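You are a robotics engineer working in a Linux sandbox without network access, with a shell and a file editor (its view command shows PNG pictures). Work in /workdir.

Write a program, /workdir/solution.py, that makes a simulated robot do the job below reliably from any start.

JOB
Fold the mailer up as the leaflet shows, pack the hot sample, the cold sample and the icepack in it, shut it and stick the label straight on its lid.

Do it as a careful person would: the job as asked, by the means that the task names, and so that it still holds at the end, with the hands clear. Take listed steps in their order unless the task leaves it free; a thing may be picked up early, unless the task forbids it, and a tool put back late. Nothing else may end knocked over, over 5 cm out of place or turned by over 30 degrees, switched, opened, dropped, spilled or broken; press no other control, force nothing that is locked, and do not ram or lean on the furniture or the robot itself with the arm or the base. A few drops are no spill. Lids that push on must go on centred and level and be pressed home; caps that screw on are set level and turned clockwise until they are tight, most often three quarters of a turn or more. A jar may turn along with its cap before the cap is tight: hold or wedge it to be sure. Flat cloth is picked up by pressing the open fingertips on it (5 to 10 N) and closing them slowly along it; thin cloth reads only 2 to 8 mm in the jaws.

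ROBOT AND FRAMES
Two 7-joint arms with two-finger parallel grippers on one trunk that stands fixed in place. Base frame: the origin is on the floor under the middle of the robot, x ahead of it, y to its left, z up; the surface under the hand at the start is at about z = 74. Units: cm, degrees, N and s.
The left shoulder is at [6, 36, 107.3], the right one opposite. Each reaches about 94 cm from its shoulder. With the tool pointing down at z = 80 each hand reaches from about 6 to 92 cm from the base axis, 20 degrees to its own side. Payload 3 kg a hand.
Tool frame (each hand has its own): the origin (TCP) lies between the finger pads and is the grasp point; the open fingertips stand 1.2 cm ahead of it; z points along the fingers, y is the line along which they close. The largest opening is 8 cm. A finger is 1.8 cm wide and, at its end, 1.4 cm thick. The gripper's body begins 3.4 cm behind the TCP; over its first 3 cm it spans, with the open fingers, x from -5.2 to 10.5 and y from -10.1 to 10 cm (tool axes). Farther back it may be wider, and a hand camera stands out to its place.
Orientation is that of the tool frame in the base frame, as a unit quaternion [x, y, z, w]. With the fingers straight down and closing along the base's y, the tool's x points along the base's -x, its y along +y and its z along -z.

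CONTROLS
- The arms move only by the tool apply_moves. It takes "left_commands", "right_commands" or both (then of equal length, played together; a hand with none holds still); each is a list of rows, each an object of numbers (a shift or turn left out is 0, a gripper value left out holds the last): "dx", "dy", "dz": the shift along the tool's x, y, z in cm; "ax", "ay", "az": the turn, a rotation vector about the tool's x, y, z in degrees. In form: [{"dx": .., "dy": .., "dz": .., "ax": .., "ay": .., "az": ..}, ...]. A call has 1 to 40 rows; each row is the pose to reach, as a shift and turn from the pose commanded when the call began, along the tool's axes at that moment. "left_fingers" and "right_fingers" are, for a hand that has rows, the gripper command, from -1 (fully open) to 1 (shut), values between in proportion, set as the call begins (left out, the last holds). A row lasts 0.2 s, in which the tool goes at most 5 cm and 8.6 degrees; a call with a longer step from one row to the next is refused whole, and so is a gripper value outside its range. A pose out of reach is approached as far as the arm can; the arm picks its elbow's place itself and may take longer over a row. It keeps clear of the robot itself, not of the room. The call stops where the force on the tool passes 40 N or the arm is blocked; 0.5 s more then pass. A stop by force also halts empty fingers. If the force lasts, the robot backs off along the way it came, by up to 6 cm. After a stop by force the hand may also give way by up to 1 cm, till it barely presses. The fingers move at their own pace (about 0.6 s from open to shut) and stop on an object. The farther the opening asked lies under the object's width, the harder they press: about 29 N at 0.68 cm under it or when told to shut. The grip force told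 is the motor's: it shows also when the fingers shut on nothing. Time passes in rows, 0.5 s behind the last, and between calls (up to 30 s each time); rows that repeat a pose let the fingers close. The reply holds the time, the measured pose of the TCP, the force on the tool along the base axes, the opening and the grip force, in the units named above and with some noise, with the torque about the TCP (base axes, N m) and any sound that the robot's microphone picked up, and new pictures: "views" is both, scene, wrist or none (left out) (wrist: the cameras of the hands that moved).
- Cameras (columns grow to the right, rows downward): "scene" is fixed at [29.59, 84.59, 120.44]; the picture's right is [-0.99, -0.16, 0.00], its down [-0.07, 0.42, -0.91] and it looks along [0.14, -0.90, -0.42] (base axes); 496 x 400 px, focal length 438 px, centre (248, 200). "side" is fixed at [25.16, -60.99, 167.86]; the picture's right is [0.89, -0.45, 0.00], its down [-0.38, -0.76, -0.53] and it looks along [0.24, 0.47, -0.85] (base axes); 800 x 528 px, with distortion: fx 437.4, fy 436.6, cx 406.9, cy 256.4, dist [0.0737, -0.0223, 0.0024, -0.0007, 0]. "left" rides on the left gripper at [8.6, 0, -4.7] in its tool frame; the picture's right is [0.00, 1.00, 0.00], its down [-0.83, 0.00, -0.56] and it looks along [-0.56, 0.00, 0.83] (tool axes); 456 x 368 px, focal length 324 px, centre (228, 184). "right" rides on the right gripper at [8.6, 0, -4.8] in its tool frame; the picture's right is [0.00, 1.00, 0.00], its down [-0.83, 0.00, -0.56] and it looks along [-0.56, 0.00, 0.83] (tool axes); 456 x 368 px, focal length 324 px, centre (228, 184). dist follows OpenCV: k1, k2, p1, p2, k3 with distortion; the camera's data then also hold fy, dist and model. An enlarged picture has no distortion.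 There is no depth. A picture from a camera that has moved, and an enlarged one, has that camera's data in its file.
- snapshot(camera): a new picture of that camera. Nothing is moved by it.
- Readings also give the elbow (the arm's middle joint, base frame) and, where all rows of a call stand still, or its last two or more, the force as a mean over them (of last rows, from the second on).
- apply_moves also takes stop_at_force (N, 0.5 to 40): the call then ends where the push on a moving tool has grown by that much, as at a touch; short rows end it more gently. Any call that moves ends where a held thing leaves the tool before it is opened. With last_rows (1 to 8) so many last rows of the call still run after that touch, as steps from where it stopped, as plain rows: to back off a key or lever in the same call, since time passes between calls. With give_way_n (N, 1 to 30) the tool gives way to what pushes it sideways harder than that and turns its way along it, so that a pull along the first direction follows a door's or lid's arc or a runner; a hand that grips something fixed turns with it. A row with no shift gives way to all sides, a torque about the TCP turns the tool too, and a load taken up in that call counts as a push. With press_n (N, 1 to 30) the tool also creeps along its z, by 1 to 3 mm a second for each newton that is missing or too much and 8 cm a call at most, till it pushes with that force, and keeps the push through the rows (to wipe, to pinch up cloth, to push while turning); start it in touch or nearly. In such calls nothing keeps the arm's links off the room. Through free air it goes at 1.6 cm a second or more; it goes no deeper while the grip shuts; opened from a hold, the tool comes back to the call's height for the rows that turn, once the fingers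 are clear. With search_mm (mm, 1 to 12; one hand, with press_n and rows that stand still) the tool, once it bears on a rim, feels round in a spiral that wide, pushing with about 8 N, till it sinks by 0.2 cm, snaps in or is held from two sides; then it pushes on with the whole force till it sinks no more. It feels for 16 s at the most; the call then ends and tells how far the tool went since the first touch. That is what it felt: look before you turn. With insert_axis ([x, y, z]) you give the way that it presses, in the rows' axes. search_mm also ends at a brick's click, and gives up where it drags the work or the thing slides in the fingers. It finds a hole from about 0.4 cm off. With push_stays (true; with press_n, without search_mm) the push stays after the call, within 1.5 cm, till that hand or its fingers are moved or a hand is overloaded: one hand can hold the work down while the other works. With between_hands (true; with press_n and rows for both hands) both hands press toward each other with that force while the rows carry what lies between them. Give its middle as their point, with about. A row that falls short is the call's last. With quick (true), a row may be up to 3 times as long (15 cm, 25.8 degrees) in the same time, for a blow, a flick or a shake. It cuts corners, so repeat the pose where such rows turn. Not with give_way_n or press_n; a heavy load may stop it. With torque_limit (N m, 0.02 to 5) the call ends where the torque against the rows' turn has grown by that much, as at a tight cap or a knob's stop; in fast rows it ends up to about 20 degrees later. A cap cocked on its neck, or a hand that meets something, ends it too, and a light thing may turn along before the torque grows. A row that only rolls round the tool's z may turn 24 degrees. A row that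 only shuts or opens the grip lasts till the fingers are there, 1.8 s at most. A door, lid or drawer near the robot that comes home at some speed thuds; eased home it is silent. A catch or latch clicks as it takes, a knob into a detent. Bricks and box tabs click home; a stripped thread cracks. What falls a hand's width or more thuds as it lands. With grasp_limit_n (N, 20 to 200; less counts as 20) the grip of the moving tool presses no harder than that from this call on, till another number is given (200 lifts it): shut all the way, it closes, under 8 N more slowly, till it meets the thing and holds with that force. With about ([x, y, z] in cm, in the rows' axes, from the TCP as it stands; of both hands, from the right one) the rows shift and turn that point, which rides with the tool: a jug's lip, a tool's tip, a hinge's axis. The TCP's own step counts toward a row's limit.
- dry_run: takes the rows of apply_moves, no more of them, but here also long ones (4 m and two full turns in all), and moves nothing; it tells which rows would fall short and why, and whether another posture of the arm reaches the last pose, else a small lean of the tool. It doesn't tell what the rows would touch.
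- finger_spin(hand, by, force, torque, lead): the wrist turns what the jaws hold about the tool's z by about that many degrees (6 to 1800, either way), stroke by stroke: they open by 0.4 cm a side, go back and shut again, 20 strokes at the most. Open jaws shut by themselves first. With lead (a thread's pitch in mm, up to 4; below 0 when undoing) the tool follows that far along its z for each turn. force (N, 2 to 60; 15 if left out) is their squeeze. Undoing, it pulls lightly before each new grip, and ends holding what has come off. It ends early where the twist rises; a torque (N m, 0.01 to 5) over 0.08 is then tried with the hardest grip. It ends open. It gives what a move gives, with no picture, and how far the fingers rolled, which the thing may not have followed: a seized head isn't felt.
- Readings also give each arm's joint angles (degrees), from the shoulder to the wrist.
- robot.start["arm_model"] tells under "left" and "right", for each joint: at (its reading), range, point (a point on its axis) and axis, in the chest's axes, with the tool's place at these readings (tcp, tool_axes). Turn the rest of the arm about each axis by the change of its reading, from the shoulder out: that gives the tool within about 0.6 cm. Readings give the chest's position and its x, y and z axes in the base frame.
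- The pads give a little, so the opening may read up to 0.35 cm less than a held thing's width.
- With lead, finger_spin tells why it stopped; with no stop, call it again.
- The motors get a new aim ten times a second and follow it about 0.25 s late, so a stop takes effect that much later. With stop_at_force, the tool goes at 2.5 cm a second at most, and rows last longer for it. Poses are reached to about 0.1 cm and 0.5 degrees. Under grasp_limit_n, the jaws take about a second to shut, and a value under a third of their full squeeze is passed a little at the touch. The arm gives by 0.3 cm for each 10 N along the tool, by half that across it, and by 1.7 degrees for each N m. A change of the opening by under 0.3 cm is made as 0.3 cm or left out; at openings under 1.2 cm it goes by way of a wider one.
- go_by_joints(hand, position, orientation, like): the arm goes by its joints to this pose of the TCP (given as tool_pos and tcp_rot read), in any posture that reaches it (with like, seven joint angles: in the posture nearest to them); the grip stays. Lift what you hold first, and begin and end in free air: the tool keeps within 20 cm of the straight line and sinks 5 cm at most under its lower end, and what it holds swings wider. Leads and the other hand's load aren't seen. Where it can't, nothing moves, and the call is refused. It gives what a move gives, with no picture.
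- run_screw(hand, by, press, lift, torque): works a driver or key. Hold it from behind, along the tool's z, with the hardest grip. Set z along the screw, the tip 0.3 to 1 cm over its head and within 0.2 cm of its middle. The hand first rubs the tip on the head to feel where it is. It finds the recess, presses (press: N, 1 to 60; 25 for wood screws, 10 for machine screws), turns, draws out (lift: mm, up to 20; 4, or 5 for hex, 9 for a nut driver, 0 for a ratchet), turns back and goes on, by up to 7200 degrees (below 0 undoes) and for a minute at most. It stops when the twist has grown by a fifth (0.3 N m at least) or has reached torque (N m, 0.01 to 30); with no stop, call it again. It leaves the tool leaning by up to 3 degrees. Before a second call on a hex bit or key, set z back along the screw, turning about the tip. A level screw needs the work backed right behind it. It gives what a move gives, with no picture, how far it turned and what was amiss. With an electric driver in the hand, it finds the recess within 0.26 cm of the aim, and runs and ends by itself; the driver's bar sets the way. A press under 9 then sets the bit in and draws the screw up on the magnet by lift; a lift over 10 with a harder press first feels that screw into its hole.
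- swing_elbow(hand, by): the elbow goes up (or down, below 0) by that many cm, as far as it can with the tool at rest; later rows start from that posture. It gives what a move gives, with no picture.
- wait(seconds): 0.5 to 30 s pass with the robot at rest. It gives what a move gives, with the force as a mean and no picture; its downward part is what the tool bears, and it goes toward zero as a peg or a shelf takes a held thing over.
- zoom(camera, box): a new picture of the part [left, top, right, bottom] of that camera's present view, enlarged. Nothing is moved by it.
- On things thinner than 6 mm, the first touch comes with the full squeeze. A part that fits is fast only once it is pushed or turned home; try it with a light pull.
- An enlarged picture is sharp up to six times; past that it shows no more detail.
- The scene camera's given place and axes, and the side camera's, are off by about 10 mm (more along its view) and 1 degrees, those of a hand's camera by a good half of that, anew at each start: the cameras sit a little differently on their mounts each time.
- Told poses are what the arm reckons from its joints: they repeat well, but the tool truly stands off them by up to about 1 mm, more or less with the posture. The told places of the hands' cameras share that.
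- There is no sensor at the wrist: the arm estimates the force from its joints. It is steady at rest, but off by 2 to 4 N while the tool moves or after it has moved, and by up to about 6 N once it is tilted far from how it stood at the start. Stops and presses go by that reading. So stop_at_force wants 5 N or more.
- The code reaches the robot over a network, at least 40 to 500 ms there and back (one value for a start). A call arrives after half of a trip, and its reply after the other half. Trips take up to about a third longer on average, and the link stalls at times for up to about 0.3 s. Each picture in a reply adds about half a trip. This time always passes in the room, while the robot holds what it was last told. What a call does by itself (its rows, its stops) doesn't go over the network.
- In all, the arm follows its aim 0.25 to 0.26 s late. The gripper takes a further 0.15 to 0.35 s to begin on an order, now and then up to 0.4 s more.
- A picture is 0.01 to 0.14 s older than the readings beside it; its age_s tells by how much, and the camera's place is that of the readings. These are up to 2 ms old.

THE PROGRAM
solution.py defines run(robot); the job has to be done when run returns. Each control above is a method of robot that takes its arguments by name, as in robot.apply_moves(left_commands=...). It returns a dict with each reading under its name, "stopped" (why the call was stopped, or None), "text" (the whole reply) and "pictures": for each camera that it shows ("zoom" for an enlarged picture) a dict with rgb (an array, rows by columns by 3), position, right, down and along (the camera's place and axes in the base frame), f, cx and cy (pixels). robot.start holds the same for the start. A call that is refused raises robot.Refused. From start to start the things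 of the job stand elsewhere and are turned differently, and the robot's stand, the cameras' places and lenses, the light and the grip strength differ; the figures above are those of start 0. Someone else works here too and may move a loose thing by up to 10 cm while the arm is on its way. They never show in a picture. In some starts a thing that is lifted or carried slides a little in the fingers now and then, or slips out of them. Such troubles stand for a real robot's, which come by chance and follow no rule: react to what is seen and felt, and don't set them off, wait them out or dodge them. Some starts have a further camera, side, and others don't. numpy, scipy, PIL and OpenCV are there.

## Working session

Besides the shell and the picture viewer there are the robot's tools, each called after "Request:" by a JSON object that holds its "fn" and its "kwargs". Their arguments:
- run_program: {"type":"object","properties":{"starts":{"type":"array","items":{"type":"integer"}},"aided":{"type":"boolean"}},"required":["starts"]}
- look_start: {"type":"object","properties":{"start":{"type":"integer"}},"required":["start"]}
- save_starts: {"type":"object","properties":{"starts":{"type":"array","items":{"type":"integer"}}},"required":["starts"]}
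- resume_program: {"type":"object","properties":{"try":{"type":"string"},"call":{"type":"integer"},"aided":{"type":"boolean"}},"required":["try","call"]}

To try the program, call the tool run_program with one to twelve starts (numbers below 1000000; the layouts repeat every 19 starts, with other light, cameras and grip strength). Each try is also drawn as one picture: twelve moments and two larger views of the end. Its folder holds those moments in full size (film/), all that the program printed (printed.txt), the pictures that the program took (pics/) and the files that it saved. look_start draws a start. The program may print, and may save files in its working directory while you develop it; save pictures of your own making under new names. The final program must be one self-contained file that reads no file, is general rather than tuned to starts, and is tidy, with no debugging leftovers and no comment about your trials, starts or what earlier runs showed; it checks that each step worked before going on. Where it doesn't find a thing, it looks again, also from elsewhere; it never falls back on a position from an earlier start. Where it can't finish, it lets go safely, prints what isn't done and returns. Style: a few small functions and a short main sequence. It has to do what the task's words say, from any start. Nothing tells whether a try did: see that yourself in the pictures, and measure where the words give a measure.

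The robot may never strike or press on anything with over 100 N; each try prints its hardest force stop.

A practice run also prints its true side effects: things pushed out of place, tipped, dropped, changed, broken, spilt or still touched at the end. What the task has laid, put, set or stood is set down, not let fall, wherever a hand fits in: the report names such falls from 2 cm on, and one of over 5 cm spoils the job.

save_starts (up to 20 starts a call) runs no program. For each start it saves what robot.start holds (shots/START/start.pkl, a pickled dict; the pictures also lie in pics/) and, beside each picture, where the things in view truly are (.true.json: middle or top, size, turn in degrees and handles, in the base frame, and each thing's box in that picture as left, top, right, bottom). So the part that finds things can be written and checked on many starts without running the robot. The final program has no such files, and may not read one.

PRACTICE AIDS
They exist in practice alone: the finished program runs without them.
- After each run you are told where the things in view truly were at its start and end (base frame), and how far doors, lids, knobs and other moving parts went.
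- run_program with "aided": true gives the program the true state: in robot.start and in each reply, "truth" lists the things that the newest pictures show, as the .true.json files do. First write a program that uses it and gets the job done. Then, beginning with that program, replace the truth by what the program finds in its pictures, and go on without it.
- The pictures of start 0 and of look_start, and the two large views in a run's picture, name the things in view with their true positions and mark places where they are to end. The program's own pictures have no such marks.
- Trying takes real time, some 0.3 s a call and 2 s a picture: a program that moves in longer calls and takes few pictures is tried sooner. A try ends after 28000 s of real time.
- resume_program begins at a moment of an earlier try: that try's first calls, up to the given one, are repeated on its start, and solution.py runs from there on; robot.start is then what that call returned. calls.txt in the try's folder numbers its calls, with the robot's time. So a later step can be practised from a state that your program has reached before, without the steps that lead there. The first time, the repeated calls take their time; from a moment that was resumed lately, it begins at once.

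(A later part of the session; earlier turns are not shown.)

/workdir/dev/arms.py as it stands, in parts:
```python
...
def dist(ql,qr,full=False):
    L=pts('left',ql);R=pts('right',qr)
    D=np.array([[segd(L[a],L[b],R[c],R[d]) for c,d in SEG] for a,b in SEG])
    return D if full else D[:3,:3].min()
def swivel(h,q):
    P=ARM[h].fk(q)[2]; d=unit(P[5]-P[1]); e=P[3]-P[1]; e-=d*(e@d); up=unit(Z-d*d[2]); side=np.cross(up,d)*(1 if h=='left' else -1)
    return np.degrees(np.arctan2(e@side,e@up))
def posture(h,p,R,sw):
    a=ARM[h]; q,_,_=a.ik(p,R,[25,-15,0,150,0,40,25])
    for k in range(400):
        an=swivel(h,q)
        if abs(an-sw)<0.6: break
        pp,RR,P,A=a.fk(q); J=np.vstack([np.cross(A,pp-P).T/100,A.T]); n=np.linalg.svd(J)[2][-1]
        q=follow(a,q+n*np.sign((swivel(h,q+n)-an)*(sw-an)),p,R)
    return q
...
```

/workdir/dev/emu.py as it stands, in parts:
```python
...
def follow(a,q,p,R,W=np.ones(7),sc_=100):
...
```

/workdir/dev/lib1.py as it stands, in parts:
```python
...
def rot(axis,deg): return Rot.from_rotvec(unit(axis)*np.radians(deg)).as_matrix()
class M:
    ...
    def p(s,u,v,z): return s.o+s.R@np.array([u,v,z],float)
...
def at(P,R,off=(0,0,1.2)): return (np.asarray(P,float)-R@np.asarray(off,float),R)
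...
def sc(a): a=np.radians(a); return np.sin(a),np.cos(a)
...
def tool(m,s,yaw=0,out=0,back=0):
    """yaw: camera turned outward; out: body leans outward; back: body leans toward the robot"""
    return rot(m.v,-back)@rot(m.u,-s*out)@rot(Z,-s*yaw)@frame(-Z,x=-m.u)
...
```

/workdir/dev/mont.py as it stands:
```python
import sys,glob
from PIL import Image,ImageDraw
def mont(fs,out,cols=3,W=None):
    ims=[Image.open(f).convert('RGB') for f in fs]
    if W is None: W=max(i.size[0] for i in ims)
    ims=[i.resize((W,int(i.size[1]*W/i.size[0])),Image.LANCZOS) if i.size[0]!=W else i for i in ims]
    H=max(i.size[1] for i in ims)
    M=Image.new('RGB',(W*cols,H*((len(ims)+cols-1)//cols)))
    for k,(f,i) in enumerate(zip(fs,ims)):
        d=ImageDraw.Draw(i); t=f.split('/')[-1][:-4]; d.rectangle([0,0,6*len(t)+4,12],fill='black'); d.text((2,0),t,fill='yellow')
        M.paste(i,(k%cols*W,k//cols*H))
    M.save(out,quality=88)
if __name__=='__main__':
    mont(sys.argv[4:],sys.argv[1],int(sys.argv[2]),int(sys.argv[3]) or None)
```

```bash
cd /workdir; ls; ls dev; ls runs | tail -5; cat dev/lib0.py dev/lib1.py dev/steps.py; cat dev/mk.sh
```

```text
__pycache__
dev
dump.py
pics
runs
shots
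solution.py
start0
arms.py
e18.py
e19.py
e24.py
e25.py
e26.py
e27.py
e30.py
e31.py
e32.py
e33.py
e34.py
e35.py
e36.py
e37.py
e38.py
e39.py
e40.py
e41.py
e42.py
e43.py
e44.py
e45.py
e46.py
e47.py
emu.py
kin.py
layouts.py
lib0.py
lib1.py
mk.sh
mont.py
ortho.py
steps.py
t1.py
052_start16
053_start16
054_start16
055_start16
056_start16
import numpy as np
from scipy.spatial.transform import Rotation as Rot, Slerp
np.set_printoptions(precision=2,suppress=True,linewidth=200)
def unit(v):
    v=np.asarray(v,float); return v/np.linalg.norm(v)
def frame(z,x=None,y=None):
    z=unit(z)
    if x is not None:
        x=unit(np.asarray(x,float)-z*np.dot(x,z)); y=np.cross(z,x)
    else:
        y=unit(np.asarray(y,float)-z*np.dot(y,z)); x=np.cross(y,z)
    return np.column_stack([x,y,z])
class Bot:
    def __init__(s,robot):
        s.r=robot; s.last=robot.start
        s.cmd={h:s.meas(h) for h in('left','right')}
    def meas(s,h):
        return np.array(s.last[h+'_tool_pos'],float),Rot.from_quat(s.last[h+'_tcp_rot']).as_matrix()
    def go(s,left=None,right=None,step=4.0,turn=8.0,minrows=1,**kw):
        """paths: list of (p,R) waypoints"""
        paths={h:p for h,p in(('left',left),('right',right)) if p is not None}
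        n=max(len(p) for p in paths.values())
        for h in paths: paths[h]=[s.cmd[h]]+list(paths[h])+[paths[h][-1]]*(n-len(paths[h]))
        rows={h:[] for h in paths}
        for i in range(n):
            k=minrows
            for h,P in paths.items():
                k=max(k,int(np.ceil(np.linalg.norm(np.subtract(P[i+1][0],P[i][0]))/step)),int(np.ceil(np.degrees(Rot.from_matrix(P[i][1].T@P[i+1][1]).magnitude())/turn)))
            for h,P in paths.items():
                rv=Rot.from_matrix(P[i][1].T@P[i+1][1]).as_rotvec()
                for j in range(1,k+1):
                    t=j/k
                    rows[h].append((np.array(P[i][0])*(1-t)+np.array(P[i+1][0])*t,P[i][1]@Rot.from_rotvec(rv*t).as_matrix()))
        N=len(next(iter(rows.values())))
        views=kw.pop('views',None)
        for a in range(0,N,40):
            args=dict(kw)
            if views and a+40>=N: args['views']=views
            for h in rows:
                p0,R0=s.cmd[h]; L=[]
                for p,R in rows[h][a:a+40]:
                    d=R0.T@(p-p0); w=np.degrees(Rot.from_matrix(R0.T@R).as_rotvec())
                    L.append(dict(zip(('dx','dy','dz','ax','ay','az'),map(float,[*d,*w]))))
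                args[h+'_commands']=L
            s.last=s.r.apply_moves(**args)
            for h in rows: s.cmd[h]=rows[h][a:a+40][-1]
            if s.last['stopped']:
                print('STOPPED',s.last['stopped'])
                for h in rows: s.cmd[h]=s.meas(h)
                break
        for h in rows:
            e=np.linalg.norm(s.meas(h)[0]-s.cmd[h][0])
            if e>1.6:
                print('off',h,round(e,2),s.meas(h)[0],s.cmd[h][0],s.last[h+'_joint angles'],[l for l in s.last['text'].split('\n') if len(l)>70])
                s.cmd[h]=s.meas(h)
        return s.last
Z=np.array([0,0,1.])
def rot(axis,deg): return Rot.from_rotvec(unit(axis)*np.radians(deg)).as_matrix()
class M:
    def __init__(s,c,ang,z=74.0):
        s.o=np.array([c[0],c[1],z]); s.R=rot(Z,ang); s.u=s.R[:,0]; s.v=s.R[:,1]; s.ang=ang
    def p(s,u,v,z): return s.o+s.R@np.array([u,v,z],float)
    def loc(s,P): return s.R.T@(np.asarray(P)-s.o)
def truthM(r):
    t=[t for t in r['truth'] if t['name']=='mailer'][0]
    return M(t['centre'],t['yaw']+90)
def at(P,R,off=(0,0,1.2)): return (np.asarray(P,float)-R@np.asarray(off,float),R)
SH={'mailer front wall':'F','mailer back wall':'B','mailer lid':'lid','mailer tuck flap':'tuck'}
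def short(n):
    if n in SH: return SH[n]
    w=n.split()[1:]
    return w[0][0].upper()+{'front ear':'fe','back ear':'be','outer wall':'ow','wall top':'wt','inner wall':'iw','lid wing':'wing'}[' '.join(w[1:])]
def show(b,tag,cams=('side',),zoom=None):
    th={}
    for c in cams:
        r=b.r.snapshot(camera=c)
        for t in r.get('truth',[]): th[t['name']]=t
    m=th.get('mailer')
    print(f"[{tag}] t={r.get('time_s')}",(m['centre'],m['yaw'],m['tilt']) if m else None,' '.join(f"{short(n)}={t['now']:.0f}" for n,t in sorted(th.items()) if 'now' in t and abs(t['now'])>0.6),'| flat:',','.join(short(n) for n,t in sorted(th.items()) if 'now' in t and abs(t['now'])<=0.6))
    return th
def forces(b,tag=''):
    r=b.last
    print('  ',tag,'L',np.array(r['left_tool_pos']),r['left_wrist_force'],'R',np.array(r['right_tool_pos']),r['right_wrist_force'],r['left_opening'],r['right_opening'], [k for k in r if 'sound' in k or 'heard' in k], [l for l in r['text'].split('\n') if 'click' in l or 'sound' in l or 'heard' in l])
def rep(b,m,h,off,tag):
    r=b.last; p,R=b.meas(h); o='left' if h=='right' else 'right'
    th={t['name']:t for t in r.get('truth',[])}
    print(tag,'tip',m.loc(p+R@off),'F',(m.R.T@np.array(r[h+'_wrist_force'])).round(1),'Fo',(m.R.T@np.array(r[o+'_wrist_force'])).round(1),r[h+'_opening'],(m.loc(th['mailer']['centre']).round(1),th['mailer']['yaw'],th['mailer']['tilt']) if 'mailer' in th else '',' '.join(f"{short(n)}={t['now']:.1f}" for n,t in sorted(th.items()) if 'now' in t and abs(t['now'])>1.2 and short(n) not in HIDE),[l for l in r['text'].split('\n') if 'click' in l or 'sound' in l or 'heard' in l] or '',np.round(r[h+'_joint angles']).astype(int).tolist() if JOINTS else '')
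JOINTS=False
def rows_for(b,h,poses):
    p0,R0=b.cmd[h]; L=[]
    for p,R in poses:
        d=R0.T@(np.asarray(p)-p0); w=np.degrees(Rot.from_matrix(R0.T@R).as_rotvec())
        L.append(dict(zip(('dx','dy','dz','ax','ay','az'),map(float,[*d,*w]))))
    return L
def ori(h,yaw,lean,leandir):
    """yaw: camera azimuth turned outward from 'toward the robot'; lean of the body toward azimuth leandir (deg, mirrored for the right)"""
    s=1 if h=='left' else -1
    R=rot(Z,-s*yaw)@frame(-Z,x=[-1,0,0])
    d=np.array([np.cos(np.radians(leandir)),s*np.sin(np.radians(leandir)),0])
    return rot(np.cross(Z,d),lean)@R
def now(b,cams=('side','scene')):
    for c in cams:
        r=b.r.snapshot(camera=c)
        if any(t['name']=='mailer' for t in r['truth']): return truthM(r)
class Fail(Exception): pass
def ok(b):
    if b.last['stopped'] or 'out of reach' in b.last['text']: print([l for l in b.last['text'].split('\n') if len(l)>70 and 'chest' not in l]); raise Fail()
def run(robot):
    try: main(Bot(robot))
    except Fail: print('ABORT')
def ang(b,name,cams=('side','scene','left','right')):
    for c in cams:
        for t in b.r.snapshot(camera=c)['truth']:
            if t['name']=='mailer '+name: return t['now']
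def sc(a): a=np.radians(a); return np.sin(a),np.cos(a)
HAND={1:'left',-1:'right'}
def tool(m,s,yaw=0,out=0,back=0):
    """yaw: camera turned outward; out: body leans outward; back: body leans toward the robot"""
    return rot(m.v,-back)@rot(m.u,-s*out)@rot(Z,-s*yaw)@frame(-Z,x=-m.u)
def mv(b,s,path,fingers=None,**kw):
    if fingers is not None: kw[HAND[s]+'_fingers']=fingers
    b.go(**{HAND[s]:path},**kw)
    return b.last
def grip(cm): return 1-cm/4
HIDE=set()
def P(b,m,s,t,off=(0,0,1.2)): rep(b,m,HAND[s],off,t); ok(b)
def back_ear(b,m,s,B=68):
    sb,cb=sc(B)
    def pose(th,r=4.1,gap=0.0,up=0):
        sn,cs=sc(th); fw=np.array([-sb,0,cb]); ax=np.array([cb,0,sb])
        q=np.array([5.9,s*9.98,0.14])+r*(sn*fw+cs*np.array([0,s,0]))+2.8*ax
        R=tool(m,s,max(90-th,0))@rot([0,1,0],-np.interp(th,[25,80],[30,0]))
        return at(m.p(q[0]+gap,q[1],2.6+up),R,(0,1.4*s,1.2))
    p,R=pose(0,gap=1.3); away=-R[:,2]
    mv(b,s,[(p+away*6+m.v*s*3+4*Z,R),(p+away*5,R)],grip(3)); ok(b)
    mv(b,s,[(p,R)],step=1.5); ok(b)
    mv(b,s,[pose(t) for t in np.arange(7.5,136,7.5)],views='wrist'); P(b,m,s,'back ear')
    mv(b,s,[pose(t) for t in (120,105,90,80)]+[pose(80,up=6)]); ok(b)
def front_ear(b,m,s):
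    R=tool(m,s)
    def pose(th,gap=0,up=0):
        sn,cs=sc(th); rho=0.875*abs(cs)+1.7*abs(sn)+0.14+gap
        return at(m.p(-5.9+3.7*sn-rho*cs,s*(9.98+3.7*cs+rho*sn),2.6+up),R)
    mv(b,s,[pose(0,1.2,6),pose(0,1.2)],1); ok(b)
    mv(b,s,[pose(t) for t in np.arange(10,151,10)],views='wrist'); P(b,m,s,'front ear')
    mv(b,s,[pose(t) for t in (120,100,80,60)]+[pose(60,up=7)],views='wrist'); P(b,m,s,'off')
PIV=10.3
def e2(a): a=np.radians(a); return np.array([np.cos(a),np.sin(a)])
def rolled(m,s,pose,deg):
    """pose carried along when the box is tipped by deg about its far bottom edge"""
    Q=rot(m.u,s*deg); c=m.p(0,-s*PIV,0)
    return (c+Q@(pose[0]-c),Q@pose[1])
def raise_side(b,m,s,U=0.0,RO=12):
    hp,hR=b.cmd[HAND[-s]]; free=(b.meas(HAND[-s])[0]+0.15*Z,hR)
    def tilted(pose,deg):
        Q=rot(m.v,-deg); c=m.p(-5.9,0,0.14); return (c+Q@(pose[0]-c),Q@pose[1])
    def C(a,z,ro=0,lean=40):
        return rolled(m,s,at(m.p(U,s*(10.3+a),z),tool(m,s,0,lean+ro),(0,-1.4*s,1.2)),ro)
    def under(t,ro,gap=0):
        g=np.interp(t,[0,12,40,90],[0,12,22,30])
        T=6.32*e2(t)+7.0*e2(t+g)+[0,0.14]
        q=T-np.interp(t,[25,60],[2.0,2.7])*e2(max(68-ro,t+g))+[0.14+gap,0]
        return C(*q,ro)
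    both=lambda A,H,**k:b.go(**{HAND[s]:A,HAND[-s]:H},**k)
    p,R=under(0,RO,2.5)
    mv(b,s,[(p+10*Z,R)],1); ok(b)
    out=tilted(free,10)
    mv(b,-s,[free,rolled(m,s,out,RO)],turn=4); ok(b)
    mv(b,s,[(p,R)],views='wrist'); P(b,m,s,'beside')
    mv(b,s,[under(0,RO,0.6)]+[under(t,RO) for t in (0,3,6,9,12,16,20,25)],step=0.7,views='wrist'); P(b,m,s,'25')
    ts=np.linspace(25,50,6)[1:]; ros=np.linspace(RO,0,6)[1:]
    both([under(t,r) for t,r in zip(ts,ros)]+[under(50,0)]*2,[rolled(m,s,out,r) for r in ros]+[(out[0]-0.2*Z,out[1]),(out[0]-0.35*Z,out[1])],views='wrist'); P(b,m,s,'50')
    both([under(t,0) for t in (55,60,65,70)],[(q-0.35*Z,Q) for q,Q in (tilted(free,d) for d in (8,5,2,0))],views='wrist'); P(b,m,s,'70')
    mv(b,s,[under(t,0) for t in (75,80,85,90)],views='wrist'); P(b,m,s,'90')
    mv(b,s,[C(-3.0,9.7)],step=0.5,views='wrist'); P(b,m,s,'over')
    show(b,'up',('side','scene'))
def roll_in(b,m,s,U=0.0):
    def O(a,z,w,lean): return at(m.p(U,s*(10.3+a),z),tool(m,s,0,lean),(0,s*w/2,1.2))
    w=4.6
    mv(b,s,[b.cmd[HAND[s]]]*3,grip(w),views='wrist'); P(b,m,s,'opened')
    for a,z,l in ((1.3,6.3,40),(1.3,5.2,40),(0.2,4.5,40),(0.2,5.0,20),(0.2,4.8,0),(0.2,3.8,0),(0.2,2.8,0)):
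        mv(b,s,[O(a,z,w,l)],step=0.4,turn=4,views='wrist'); P(b,m,s,f'O {a} {z} {l}')
    show(b,'down',('side','scene'))
    for w in (3.7,2.9,2.1,1.3):
        mv(b,s,[O(0.2,2.6,w,0)]*3,grip(w),views='wrist'); P(b,m,s,f'w {w}')
    mv(b,s,[O(0.14,2.6,0.97,0)]*5,1,views='wrist'); P(b,m,s,'shut')
    mv(b,s,[O(0.14,2.6,0.97,0)]*4,grip(4),views='wrist'); P(b,m,s,'open')
    mv(b,s,[O(0.14,12,0.97,0)],views='wrist'); show(b,'rolled',('side','scene',HAND[s]))
NOM=[25,-15,0,150,0,40,25]
def reset(b,s,pose):
    h=HAND[s]
    b.last=b.r.go_by_joints(hand=h,position=list(map(float,pose[0])),orientation=list(map(float,Rot.from_matrix(pose[1]).as_quat())),like=NOM); b.cmd[h]=pose
def park(b,m,s):
    p,R=b.cmd[HAND[s]]; q=m.loc(p)
    mv(b,s,[(m.p(q[0],q[1],max(q[2],11)),R),(m.p(0,s*27,20),R)]); ok(b)
    reset(b,s,(m.p(0,s*27,20),tool(m,s)))
def take_over(b,m,s,V=8.6,z=3.35):
    R=tool(m,s,90,0); p=m.p(-5.9,s*V,z)
    mv(b,s,[(p-8*R[:,2],R)],grip(2.5)); ok(b)
    mv(b,s,[(p+1.5*Z,R)],step=2); mv(b,s,[(p,R)],step=0.3); ok(b)
    mv(b,s,[(p,R)]*4,1,views='wrist'); P(b,m,s,'pinch')
    p,R=b.cmd[HAND[-s]]
    mv(b,-s,[(p,R)]*3,grip(2.5)); mv(b,-s,[(p-6*R[:,2],R)]); park(b,m,-s)
def carry(b,m,s,xy):
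    p,R=b.cmd[HAND[s]]; p=b.meas(HAND[s])[0]; d=np.array([xy[0]-m.o[0],xy[1]-m.o[1],0])
    mv(b,s,[(p+0.6*Z,R),(p+d+0.6*Z,R),(p+d,R)],step=1.5); mv(b,s,[(p+d-0.35*Z,R)],step=0.2); ok(b)
    return now(b)
#!/bin/bash
cd /workdir; cat dev/lib0.py dev/lib1.py "$@" > solution.py; python3 -m py_compile solution.py
```

```bash
cd /workdir; cat dev/e46.py; echo ------; cat dev/e34.py; echo ------; cat dev/e35.py; echo -----; cat runs/054*/calls.txt | cut -c1-200 | tail -30
```

```text
HIDE={'Rfe'}
def main(b):
    m=now(b)
    park(b,m,-1); m=carry(b,m,1,(43,-6)); take_over(b,m,-1)
    p,R=b.cmd['right']; mv(b,-1,[(p-0.35*Z,R)],step=0.2); m=now(b)
    back_ear(b,m,1,B=65); front_ear(b,m,1); park(b,m,1); m=now(b)
    raise_side(b,m,1)
    mv(b,1,[at(m.p(0,a,z),tool(m,1,0,40),(0,-1.4,1.2)) for a,z in ((10,10.5),(16,10),(23,10),(24,16))],step=2)
    show(b,'creased',('side','scene','left'))
------
def main(b):
    robot=b.r; m=truthM(robot.start); XE=23.0; h='left'
    b.go(left=[(np.array([35,30,100.]),b.cmd['left'][1])])
    Rd=frame(-Z,x=-m.u); push=m.o[0]-(XE+9.2)
    b.go(right=[at(m.p(31,0,8),Rd),at(m.p(31,0,0.8),Rd)],right_fingers=-1); ok(b)
    b.go(right=[at(m.p(31,0,0.12),Rd)]*2,step=0.2); ok(b)
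    b.go(right=[at(m.p(29.3+0.87-push,0,0.12),Rd)],step=1); ok(b)
    b.go(right=[at(m.p(31-push,0,5),Rd)])
    m=now(b); print('now',m.o,m.ang)
    V=7
    R0=frame(-Z,x=m.v); sy=np.sign(R0[:,1]@-m.u); DL=1.6
    def T(l): return rot(m.v,-l)@R0
    def pad(u,z,l): return at(m.p(u,V,z),T(l),(0,4*sy,1.2-DL))
    P=lambda t:(rep(b,m,h,(0,0,0),t),ok(b))
    RH=tool(m,-1,90,23)
    hold=lambda z:at(m.p(26.5,-7,z),RH,(0.875,0,1.2))
    b.go(right=[hold(5),hold(0.9)],right_fingers=1); ok(b)
    b.go(right=[hold(-0.2)]*2,step=0.2); ok(b); rep(b,m,'right',(0.875,0,1.2),'hold')
    b.go(left=[(m.p(-8,V,12),R0),pad(-13.3,3,17)]); ok(b)
    b.go(left=[pad(-12.7,0,17)],step=1); ok(b)
    b.go(left=[pad(-12.1,0,17),pad(-11.9,0.6,22),pad(-11.7,1.6,31),pad(-11.4,3.4,44)],step=0.3,turn=3,views='wrist'); P('lift')
    p,R=b.cmd[h]
    b.go(left=[(p,R)]*5,left_fingers=1,views='wrist'); P('closed')
    if b.last['left_opening']<0.1: raise Fail()
    D=3.65
    def swing(be,tf,tilt):
        s0,c0=sc(tilt); s1,c1=sc(be+tilt); s2,c2=sc(be+tilt+tf)
        return (m.p(12.2-6.3*c0-11.8*c1-D*c2,V,0.14+6.3*s0+11.8*s1+D*s2),T(90-be-tilt-tf))
    def sw(be): return swing(be,np.interp(be,[0,30,60,100,140],[36,30,20,8,0]),np.interp(be,[0,15,100,130],[0,3,3,0]))
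    for rng in ((10,60),(60,110),(110,125),(125,135),(135,140),(140,145),(145,150)):
        b.go(left=[sw(t) for t in np.linspace(rng[0],rng[1],max(4,(rng[1]-rng[0])//5+1))[1:]],views='wrist'); P(f'B {rng[1]}')
    show(b,'')
    b.go(left=[sw(t) for t in np.arange(145,79,-5)]); P('back')
    b.go(right=[hold(3),at(m.p(26.5,-27,10),RH)]); show(b,'free')
    def down(a): 
        s1,c1=sc(a); tf=np.interp(a,[0,30,80],[90,50,14]); s2,c2=sc(a+tf)
        return (m.p(5.9-11.8*c1-D*c2,V,0.14+0.1+11.8*s1+D*s2),T(90-a-tf))
    b.go(left=[down(t) for t in np.arange(80,-1,-5)],views='wrist'); P('down')
    show(b,'end',('side','scene','left'))
------
def main(b):
    m=M((32.1,-7.6),2.0); h='left'; V=7; D=3.65
    def T(l): return tool(m,1,90,0,l)
    P=lambda t:(rep(b,m,h,(0,0,0),t),ok(b))
    RH=tool(m,-1,90,23)
    hold=lambda z:at(m.p(26.5,-7,z),RH,(0.875,0,1.2))
    def swing(be,tf,tilt,du=0):
        s0,c0=sc(tilt); s1,c1=sc(be+tilt); s2,c2=sc(be+tilt+tf)
        return (m.p(12.2-6.3*c0-11.8*c1-D*c2+du,V,0.14+6.3*s0+11.8*s1+D*s2),T(90-be-tilt-tf))
    def sw(be): return swing(be,np.interp(be,[0,30,60,100,140],[36,30,20,8,0]),np.interp(be,[0,15,100,130],[0,3,3,0]),np.interp(be,[120,150],[0,-2.5]))
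    b.go(right=[hold(2),at(m.p(26.5,-27,12),RH)],views='wrist'); P('holder off')
    for rng in ((110,125),(125,135),(135,140),(140,144),(144,148),(148,152)):
        b.go(left=[sw(t) for t in np.linspace(rng[0],rng[1],max(4,(rng[1]-rng[0])//5+1))[1:]],views='wrist'); P(f'B {rng[1]}')
        if b.last['left_wrist_force'][2]>16: break
    show(b,'')
    b.go(left=[sw(t) for t in np.arange(rng[1]-5,79,-5)]); P('back')
    def down(a): 
        s1,c1=sc(a); tf=np.interp(a,[0,30,80],[90,50,14]); s2,c2=sc(a+tf)
        return (m.p(5.9-11.8*c1-D*c2,V,0.14+0.1+11.8*s1+D*s2),T(90-a-tf))
    b.go(left=[down(t) for t in np.arange(80,-1,-5)],views='wrist'); P('down')
    show(b,'end',('side','scene','left'))
-----
27 58.1 s apply_moves
28 61.6 s apply_moves
29 63.5 s apply_moves
30 64.8 s apply_moves
31 67.0 s apply_moves
32 68.7 s apply_moves
33 71.2 s apply_moves
34 72.5 s apply_moves
35 73.7 s apply_moves
36 75.7 s apply_moves
37 77.6 s apply_moves
38 77.8 s snapshot
39 79.2 s apply_moves
40 81.2 s go_by_joints
41 83.8 s apply_moves
42 84.9 s apply_moves
43 85.1 s snapshot
44 88.2 s apply_moves
45 89.7 s apply_moves
46 91.4 s apply_moves
47 93.3 s apply_moves
48 95.5 s apply_moves
49 96.5 s apply_moves
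50 98.6 s apply_moves
51 101.5 s go_by_joints
52 102.6 s apply_moves
53 102.7 s snapshot
54 106.3 s apply_moves
55 107.8 s apply_moves
56 115.3 s apply_moves
```

```bash
cd /workdir; ls runs/054_start16 runs/054_start16/pics | head -80; cat runs/054_start16/printed.txt | cut -c1-260; cat dev/e47.py
```

```text
runs/054_start16:
calls.txt
film
film.png
pics
printed.txt
solution.py

runs/054_start16/pics:
055_side.json
055_side.png
061_side.json
061_side.png
066_right.json
066_right.png
074_side.json
074_side.png
078_left.json
078_left.png
pinch tip [-5.94 -8.65  2.17] F [0.3 0.5 0. ] Fo [-4.3  4.3 17.1] 0.26 (array([-0. , -0.1,  0.1]), -87.0, 0) F=89.7 Rbe=73.6  
back ear tip [3.86 6.5  2.58] F [-0.6  1.4  2.9] Fo [-2.   0.4  9.9] 2.98 (array([ 0.2, -0. ,  0.1]), -88.0, 0) B=68.8 F=89.4 Lbe=134.1 Rbe=73.5  
['left hand out of reach, approached as far as the arm can: row 23 (row 23: the arm would meet the other arm; short by 0.5 cm and 0.0 degrees)']
ABORT
def main(b):
    m=M((43.2,-5.9),2)
    def probe(tag,W):
        r=b.r.dry_run(left_commands=rows_for(b,'left',W)); print(tag,r['text'][:230])
    vs=np.arange(6.5,-12,-1)
    for u,z,yaw in ((3.9,2.6,0),(3.9,2.6,90),(3.9,2.6,45),(10,2.6,0),(0,2.6,0),(-5,2.6,0),(3.9,12,0)):
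        probe((u,z,yaw),[at(m.p(u,v,z),tool(m,1,yaw)) for v in [12]+list(vs)])
```

View /workdir/start0/pics/000_side.png

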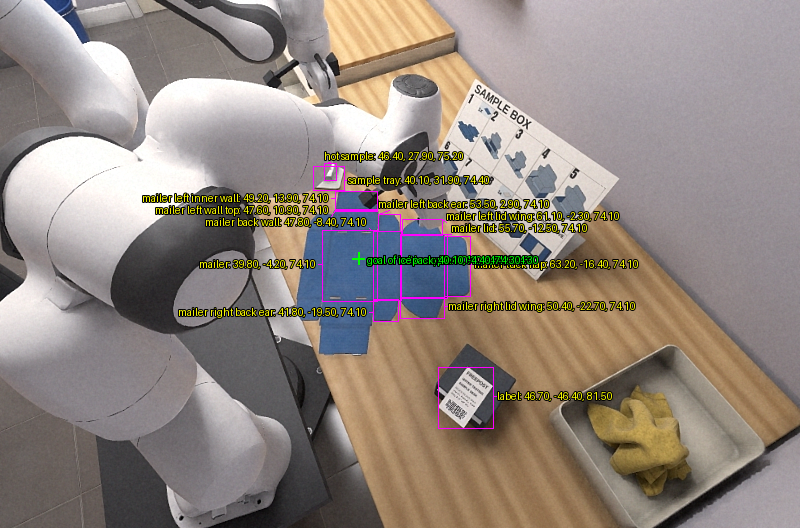

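```bash
cd /workdir; ls runs/054_start16/film; python3 dev/mont.py /tmp/a.jpg 2 700 runs/054_start16/pics/074_side.png runs/054_start16/pics/078_left.png; cat dev/kin.py dev/emu.py dev/arms.py
```

```text
00_76s.png
01_81s.png
02_81s.png
03_88s.png
04_93s.png
05_93s.png
06_99s.png
07_99s.png
08_106s.png
09_115s.png
10_115s.png
11_115s.png
import numpy as np,pickle
from scipy.spatial.transform import Rotation as Rot
S=pickle.load(open('/workdir/shots/0/start.pkl','rb'))
AM=S['arm_model']; CH=np.array([0,0,107.3])
def rodr(a,t):
    K=np.array([[0,-a[2],a[1]],[a[2],0,-a[0]],[-a[1],a[0],0]]); return np.eye(3)+np.sin(t)*K+(1-np.cos(t))*K@K
class Arm:
    def __init__(s,h):
        m=AM[h]; s.h=h; s.q0=np.array(m['at']); s.lim=np.array(m['range']); s.pt=np.array(m['point'])+CH
        s.ax=np.array(m['axis']); s.ax/=np.linalg.norm(s.ax,axis=1)[:,None]; s.tcp=np.array(m['tcp'])+CH; s.R0=np.array(m['tool_axes']).T
    def fk(s,q):
        R=np.eye(3); t=np.zeros(3); P=[];A=[]
        for i in range(7):
            P.append(R@s.pt[i]+t); A.append(R@s.ax[i])
            r=rodr(s.ax[i],np.radians(q[i]-s.q0[i])); t=t+R@(s.pt[i]-r@s.pt[i]); R=R@r
        return R@s.tcp+t,R@s.R0,np.array(P),np.array(A)
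    def ik(s,p,R,q=None,it=60,pref=None):
        q=(s.q0 if q is None else np.array(q,float)).copy(); mid=s.lim.mean(1); half=(s.lim[:,1]-s.lim[:,0])/2
        for k in range(it):
            pp,RR,P,A=s.fk(q)
            e=np.r_[(p-pp)/30,Rot.from_matrix(R@RR.T).as_rotvec()]
            J=np.vstack([np.cross(A,pp-P).T/30,A.T])
            Ji=J.T@np.linalg.inv(J@J.T+1e-4*np.eye(6))
            x=(q-mid)/half; g=-0.5*x**7
            if pref is not None: g=g+0.05*np.radians(pref-q)
            d=Ji@e+(np.eye(7)-Ji@J)@g*(1 if k<it-8 else 0)
            d*=min(1,0.3/(np.abs(d).max()+1e-9))
            q=np.clip(q+np.degrees(d),s.lim[:,0],s.lim[:,1])
        pp,RR,P,A=s.fk(q)
        return q,np.linalg.norm(p-pp)+np.degrees(Rot.from_matrix(R@RR.T).magnitude())*0.3,min((q-s.lim[:,0]).min(),(s.lim[:,1]-q).min())
ARM={h:Arm(h) for h in('left','right')}
if __name__=='__main__':
    np.set_printoptions(precision=1,suppress=True,linewidth=200)
    print(ARM['right'].fk([31.0, -0.3, 12.4, 137.3, 24.0, 70.9, 29.5])[:3])
    print(ARM['left'].fk([-78.1, -96.3, 78.9, 125.5, 82.8, 110.3, 118.7])[0])
    exec(open('/workdir/dev/lib0.py').read()); exec(open('/workdir/dev/lib1.py').read())
    np.set_printoptions(precision=0,suppress=True,linewidth=200)
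    a=ARM['right']
    for x in (35,45,55):
      for nm,ax in (('toward robot',[0,-1,0]),('away',[0,1,0]),('to own side',[1,0,0]),('to other side',[-1,0,0])):
        out=[]
        q=None
        for lean in (0,20,40,60,80):
            R=rot(ax,lean)@frame(-Z,x=[-1,0,0]); q,e,mg=a.ik(np.array([x,0,80.]),R,q); out.append(f'{lean}:{e:.1f}/{mg:.0f}')
        print(x,nm,out,q)
import sys; sys.path.insert(0,'/workdir/dev')
from kin import *
exec(open('/workdir/dev/lib0.py').read()); exec(open('/workdir/dev/lib1.py').read())
np.set_printoptions(precision=0,suppress=True,linewidth=200)
def follow(a,q,p,R,W=np.ones(7),sc_=100):
    q=np.array(q,float); p0,R0,_,_=a.fk(q); rv=Rot.from_matrix(R@R0.T).as_rotvec()
    n=int(max(np.linalg.norm(p-p0)/1,np.degrees(np.linalg.norm(rv))/2,1))+1
    for i in range(1,n+1):
        pt=p0+(p-p0)*i/n; Rt=Rot.from_rotvec(rv*i/n).as_matrix()@R0
        for k in range(3):
            pp,RR,P,A=a.fk(q); e=np.r_[(pt-pp)/sc_,Rot.from_matrix(Rt@RR.T).as_rotvec()]
            J=np.vstack([np.cross(A,pp-P).T/sc_,A.T])*W
            q=q+np.degrees(W*(J.T@np.linalg.solve(J@J.T+1e-6*np.eye(6),e)))
    return q
if __name__=='__main__':
    a=ARM['left']
    obs=[[-1.9,-20.5,45.3,158.1,23.2,39.2,25.9],[14,9,9,161,103,36,-74],[20,-2,15,161,99,32,-55],[22,5,16,156,107,29,-61],[28,17,19,144,118,23,-66],[49,18,7,144,77,9,-17]]
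    for q0,q1 in zip(obs,obs[1:]):
        p,R,P,A=a.fk(q1); print(q1,follow(a,q0,p,R),'elbow',P[3],'wrist',P[5],'tcp',p,'z',R[:,2]*100)
from emu import *
def pts(h,q):
    a=ARM[h]; p,R,P,A=a.fk(q)
    return dict(sh=P[1],el=P[3],wr=P[5],j7=P[6],fl=p-R[:,2]*10.3,tcp=p)
def segd(a,b,c,d):
    t=np.linspace(0,1,15)[:,None]; A=a+(b-a)*t; C=c+(d-c)*t
    return np.linalg.norm(A[:,None]-C[None],axis=2).min()
SEG=[('el','wr'),('wr','j7'),('j7','fl'),('fl','tcp')]
def dist(ql,qr,full=False):
    L=pts('left',ql);R=pts('right',qr)
    D=np.array([[segd(L[a],L[b],R[c],R[d]) for c,d in SEG] for a,b in SEG])
    return D if full else D[:3,:3].min()
def swivel(h,q):
    P=ARM[h].fk(q)[2]; d=unit(P[5]-P[1]); e=P[3]-P[1]; e-=d*(e@d); up=unit(Z-d*d[2]); side=np.cross(up,d)*(1 if h=='left' else -1)
    return np.degrees(np.arctan2(e@side,e@up))
def posture(h,p,R,sw):
    a=ARM[h]; q,_,_=a.ik(p,R,[25,-15,0,150,0,40,25])
    for k in range(400):
        an=swivel(h,q)
        if abs(an-sw)<0.6: break
        pp,RR,P,A=a.fk(q); J=np.vstack([np.cross(A,pp-P).T/100,A.T]); n=np.linalg.svd(J)[2][-1]
        q=follow(a,q+n*np.sign((swivel(h,q+n)-an)*(sw-an)),p,R)
    return q
if __name__=='__main__':
    np.set_printoptions(precision=1)
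    ql=[79.1, 36.4, -34.4, 125.6, 42.0, 30.0, 15.4]; qr=[30.6, 16.5, 1.7, 157.3, -7.1, 6.0, -53.5]
    print(pts('left',ql),pts('right',qr),sep='\n'); print(dist(ql,qr,True)); print(swivel('left',ql),swivel('right',qr))
    m=M((42,2),3); ql=posture('left',m.p(-5.9,7,4.5),tool(m,1,90),0); qr=posture('right',m.p(0,-27,20),tool(m,-1),0)
    qr=follow(ARM['right'],qr,*at(m.p(0,-20,3),tool(m,-1))); qr=follow(ARM['right'],qr,*at(m.p(0,0,3),tool(m,-1)))
    print(ql,qr,swivel('right',qr)); print(dist(ql,qr,True))
```

View /tmp/a.jpg

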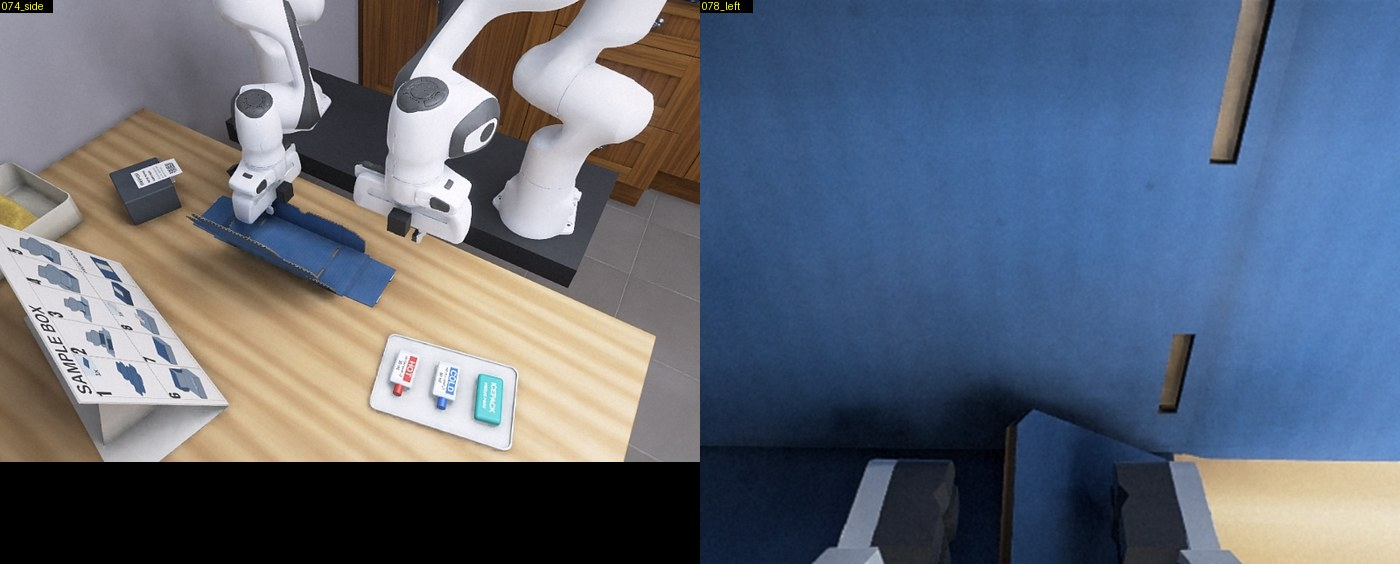

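```bash
cd /workdir/dev; cat > t2.py <<'E'
from arms import *
exec(open('steps.py').read())
np.set_printoptions(precision=0)
m=M((43.2,-5.9),2)
qr=[30.6, 16.5, 1.7, 157.3, -7.1, 6.0, -53.5]
s=1;B=65
sb,cb=sc(B)
def pose(th,r=4.1,gap=0.0,up=0):
    sn,cs=sc(th); fw=np.array([-sb,0,cb]); ax=np.array([cb,0,sb])
    q=np.array([5.9,s*9.98,0.14])+r*(sn*fw+cs*np.array([0,s,0]))+2.8*ax
    R=tool(m,s,max(90-th,0))@rot([0,1,0],-np.interp(th,[25,80],[30,0]))
    return at(m.p(q[0]+gap,q[1],2.6+up),R,(0,1.4*s,1.2))
for sw in (-10,0,15,30,45):
    q=posture('left',m.p(0,27,20),tool(m,1),sw); q0=q.copy()
    for t in np.arange(0,136,7.5):
        q=follow(ARM['left'],q,*pose(t))
        if t==0: q1=q.copy()
    print(sw,q0,q1,q,round(swivel('left',q)),round(dist(q,qr),1))
E
python3 t2.py
```

```text
-10 [-10. -17.  34. 156.  15.  39.  14.] [-21.  40.  48. 141.  27.  -0. -98.] [ 82.  39. -38. 123.  46.  33.  12.] -23 17.2
0 [ 23. -14.  -1. 156.  -0.  38.  25.] [  20.   27.   12.  134.   81.   20. -135.] [  26.   56.   25.   82.  151.  -48. -118.] 21 17.0
15 [ 66. -20. -47. 155. -22.  40.  40.] [ 152.  -45. -135.  141.  -29.   -0.  -53.] [ 248.  -34. -204.  124.   30.   27.   22.] -13 17.6
30 [ 85. -31. -67. 154. -41.  48.  54.] [ 137.  -60. -126.  134.  -76.   15.  -20.] [ 159.  -59. -119.  120.  -72.   52.   87.] 50 17.7
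45 [ 94. -46. -75. 152. -54.  58.  63.] [ 128.  -72. -119.  133.  -87.   28.  -17.] [ 152.  -75. -109.  119.  -85.   67.   89.] 68 17.7
```

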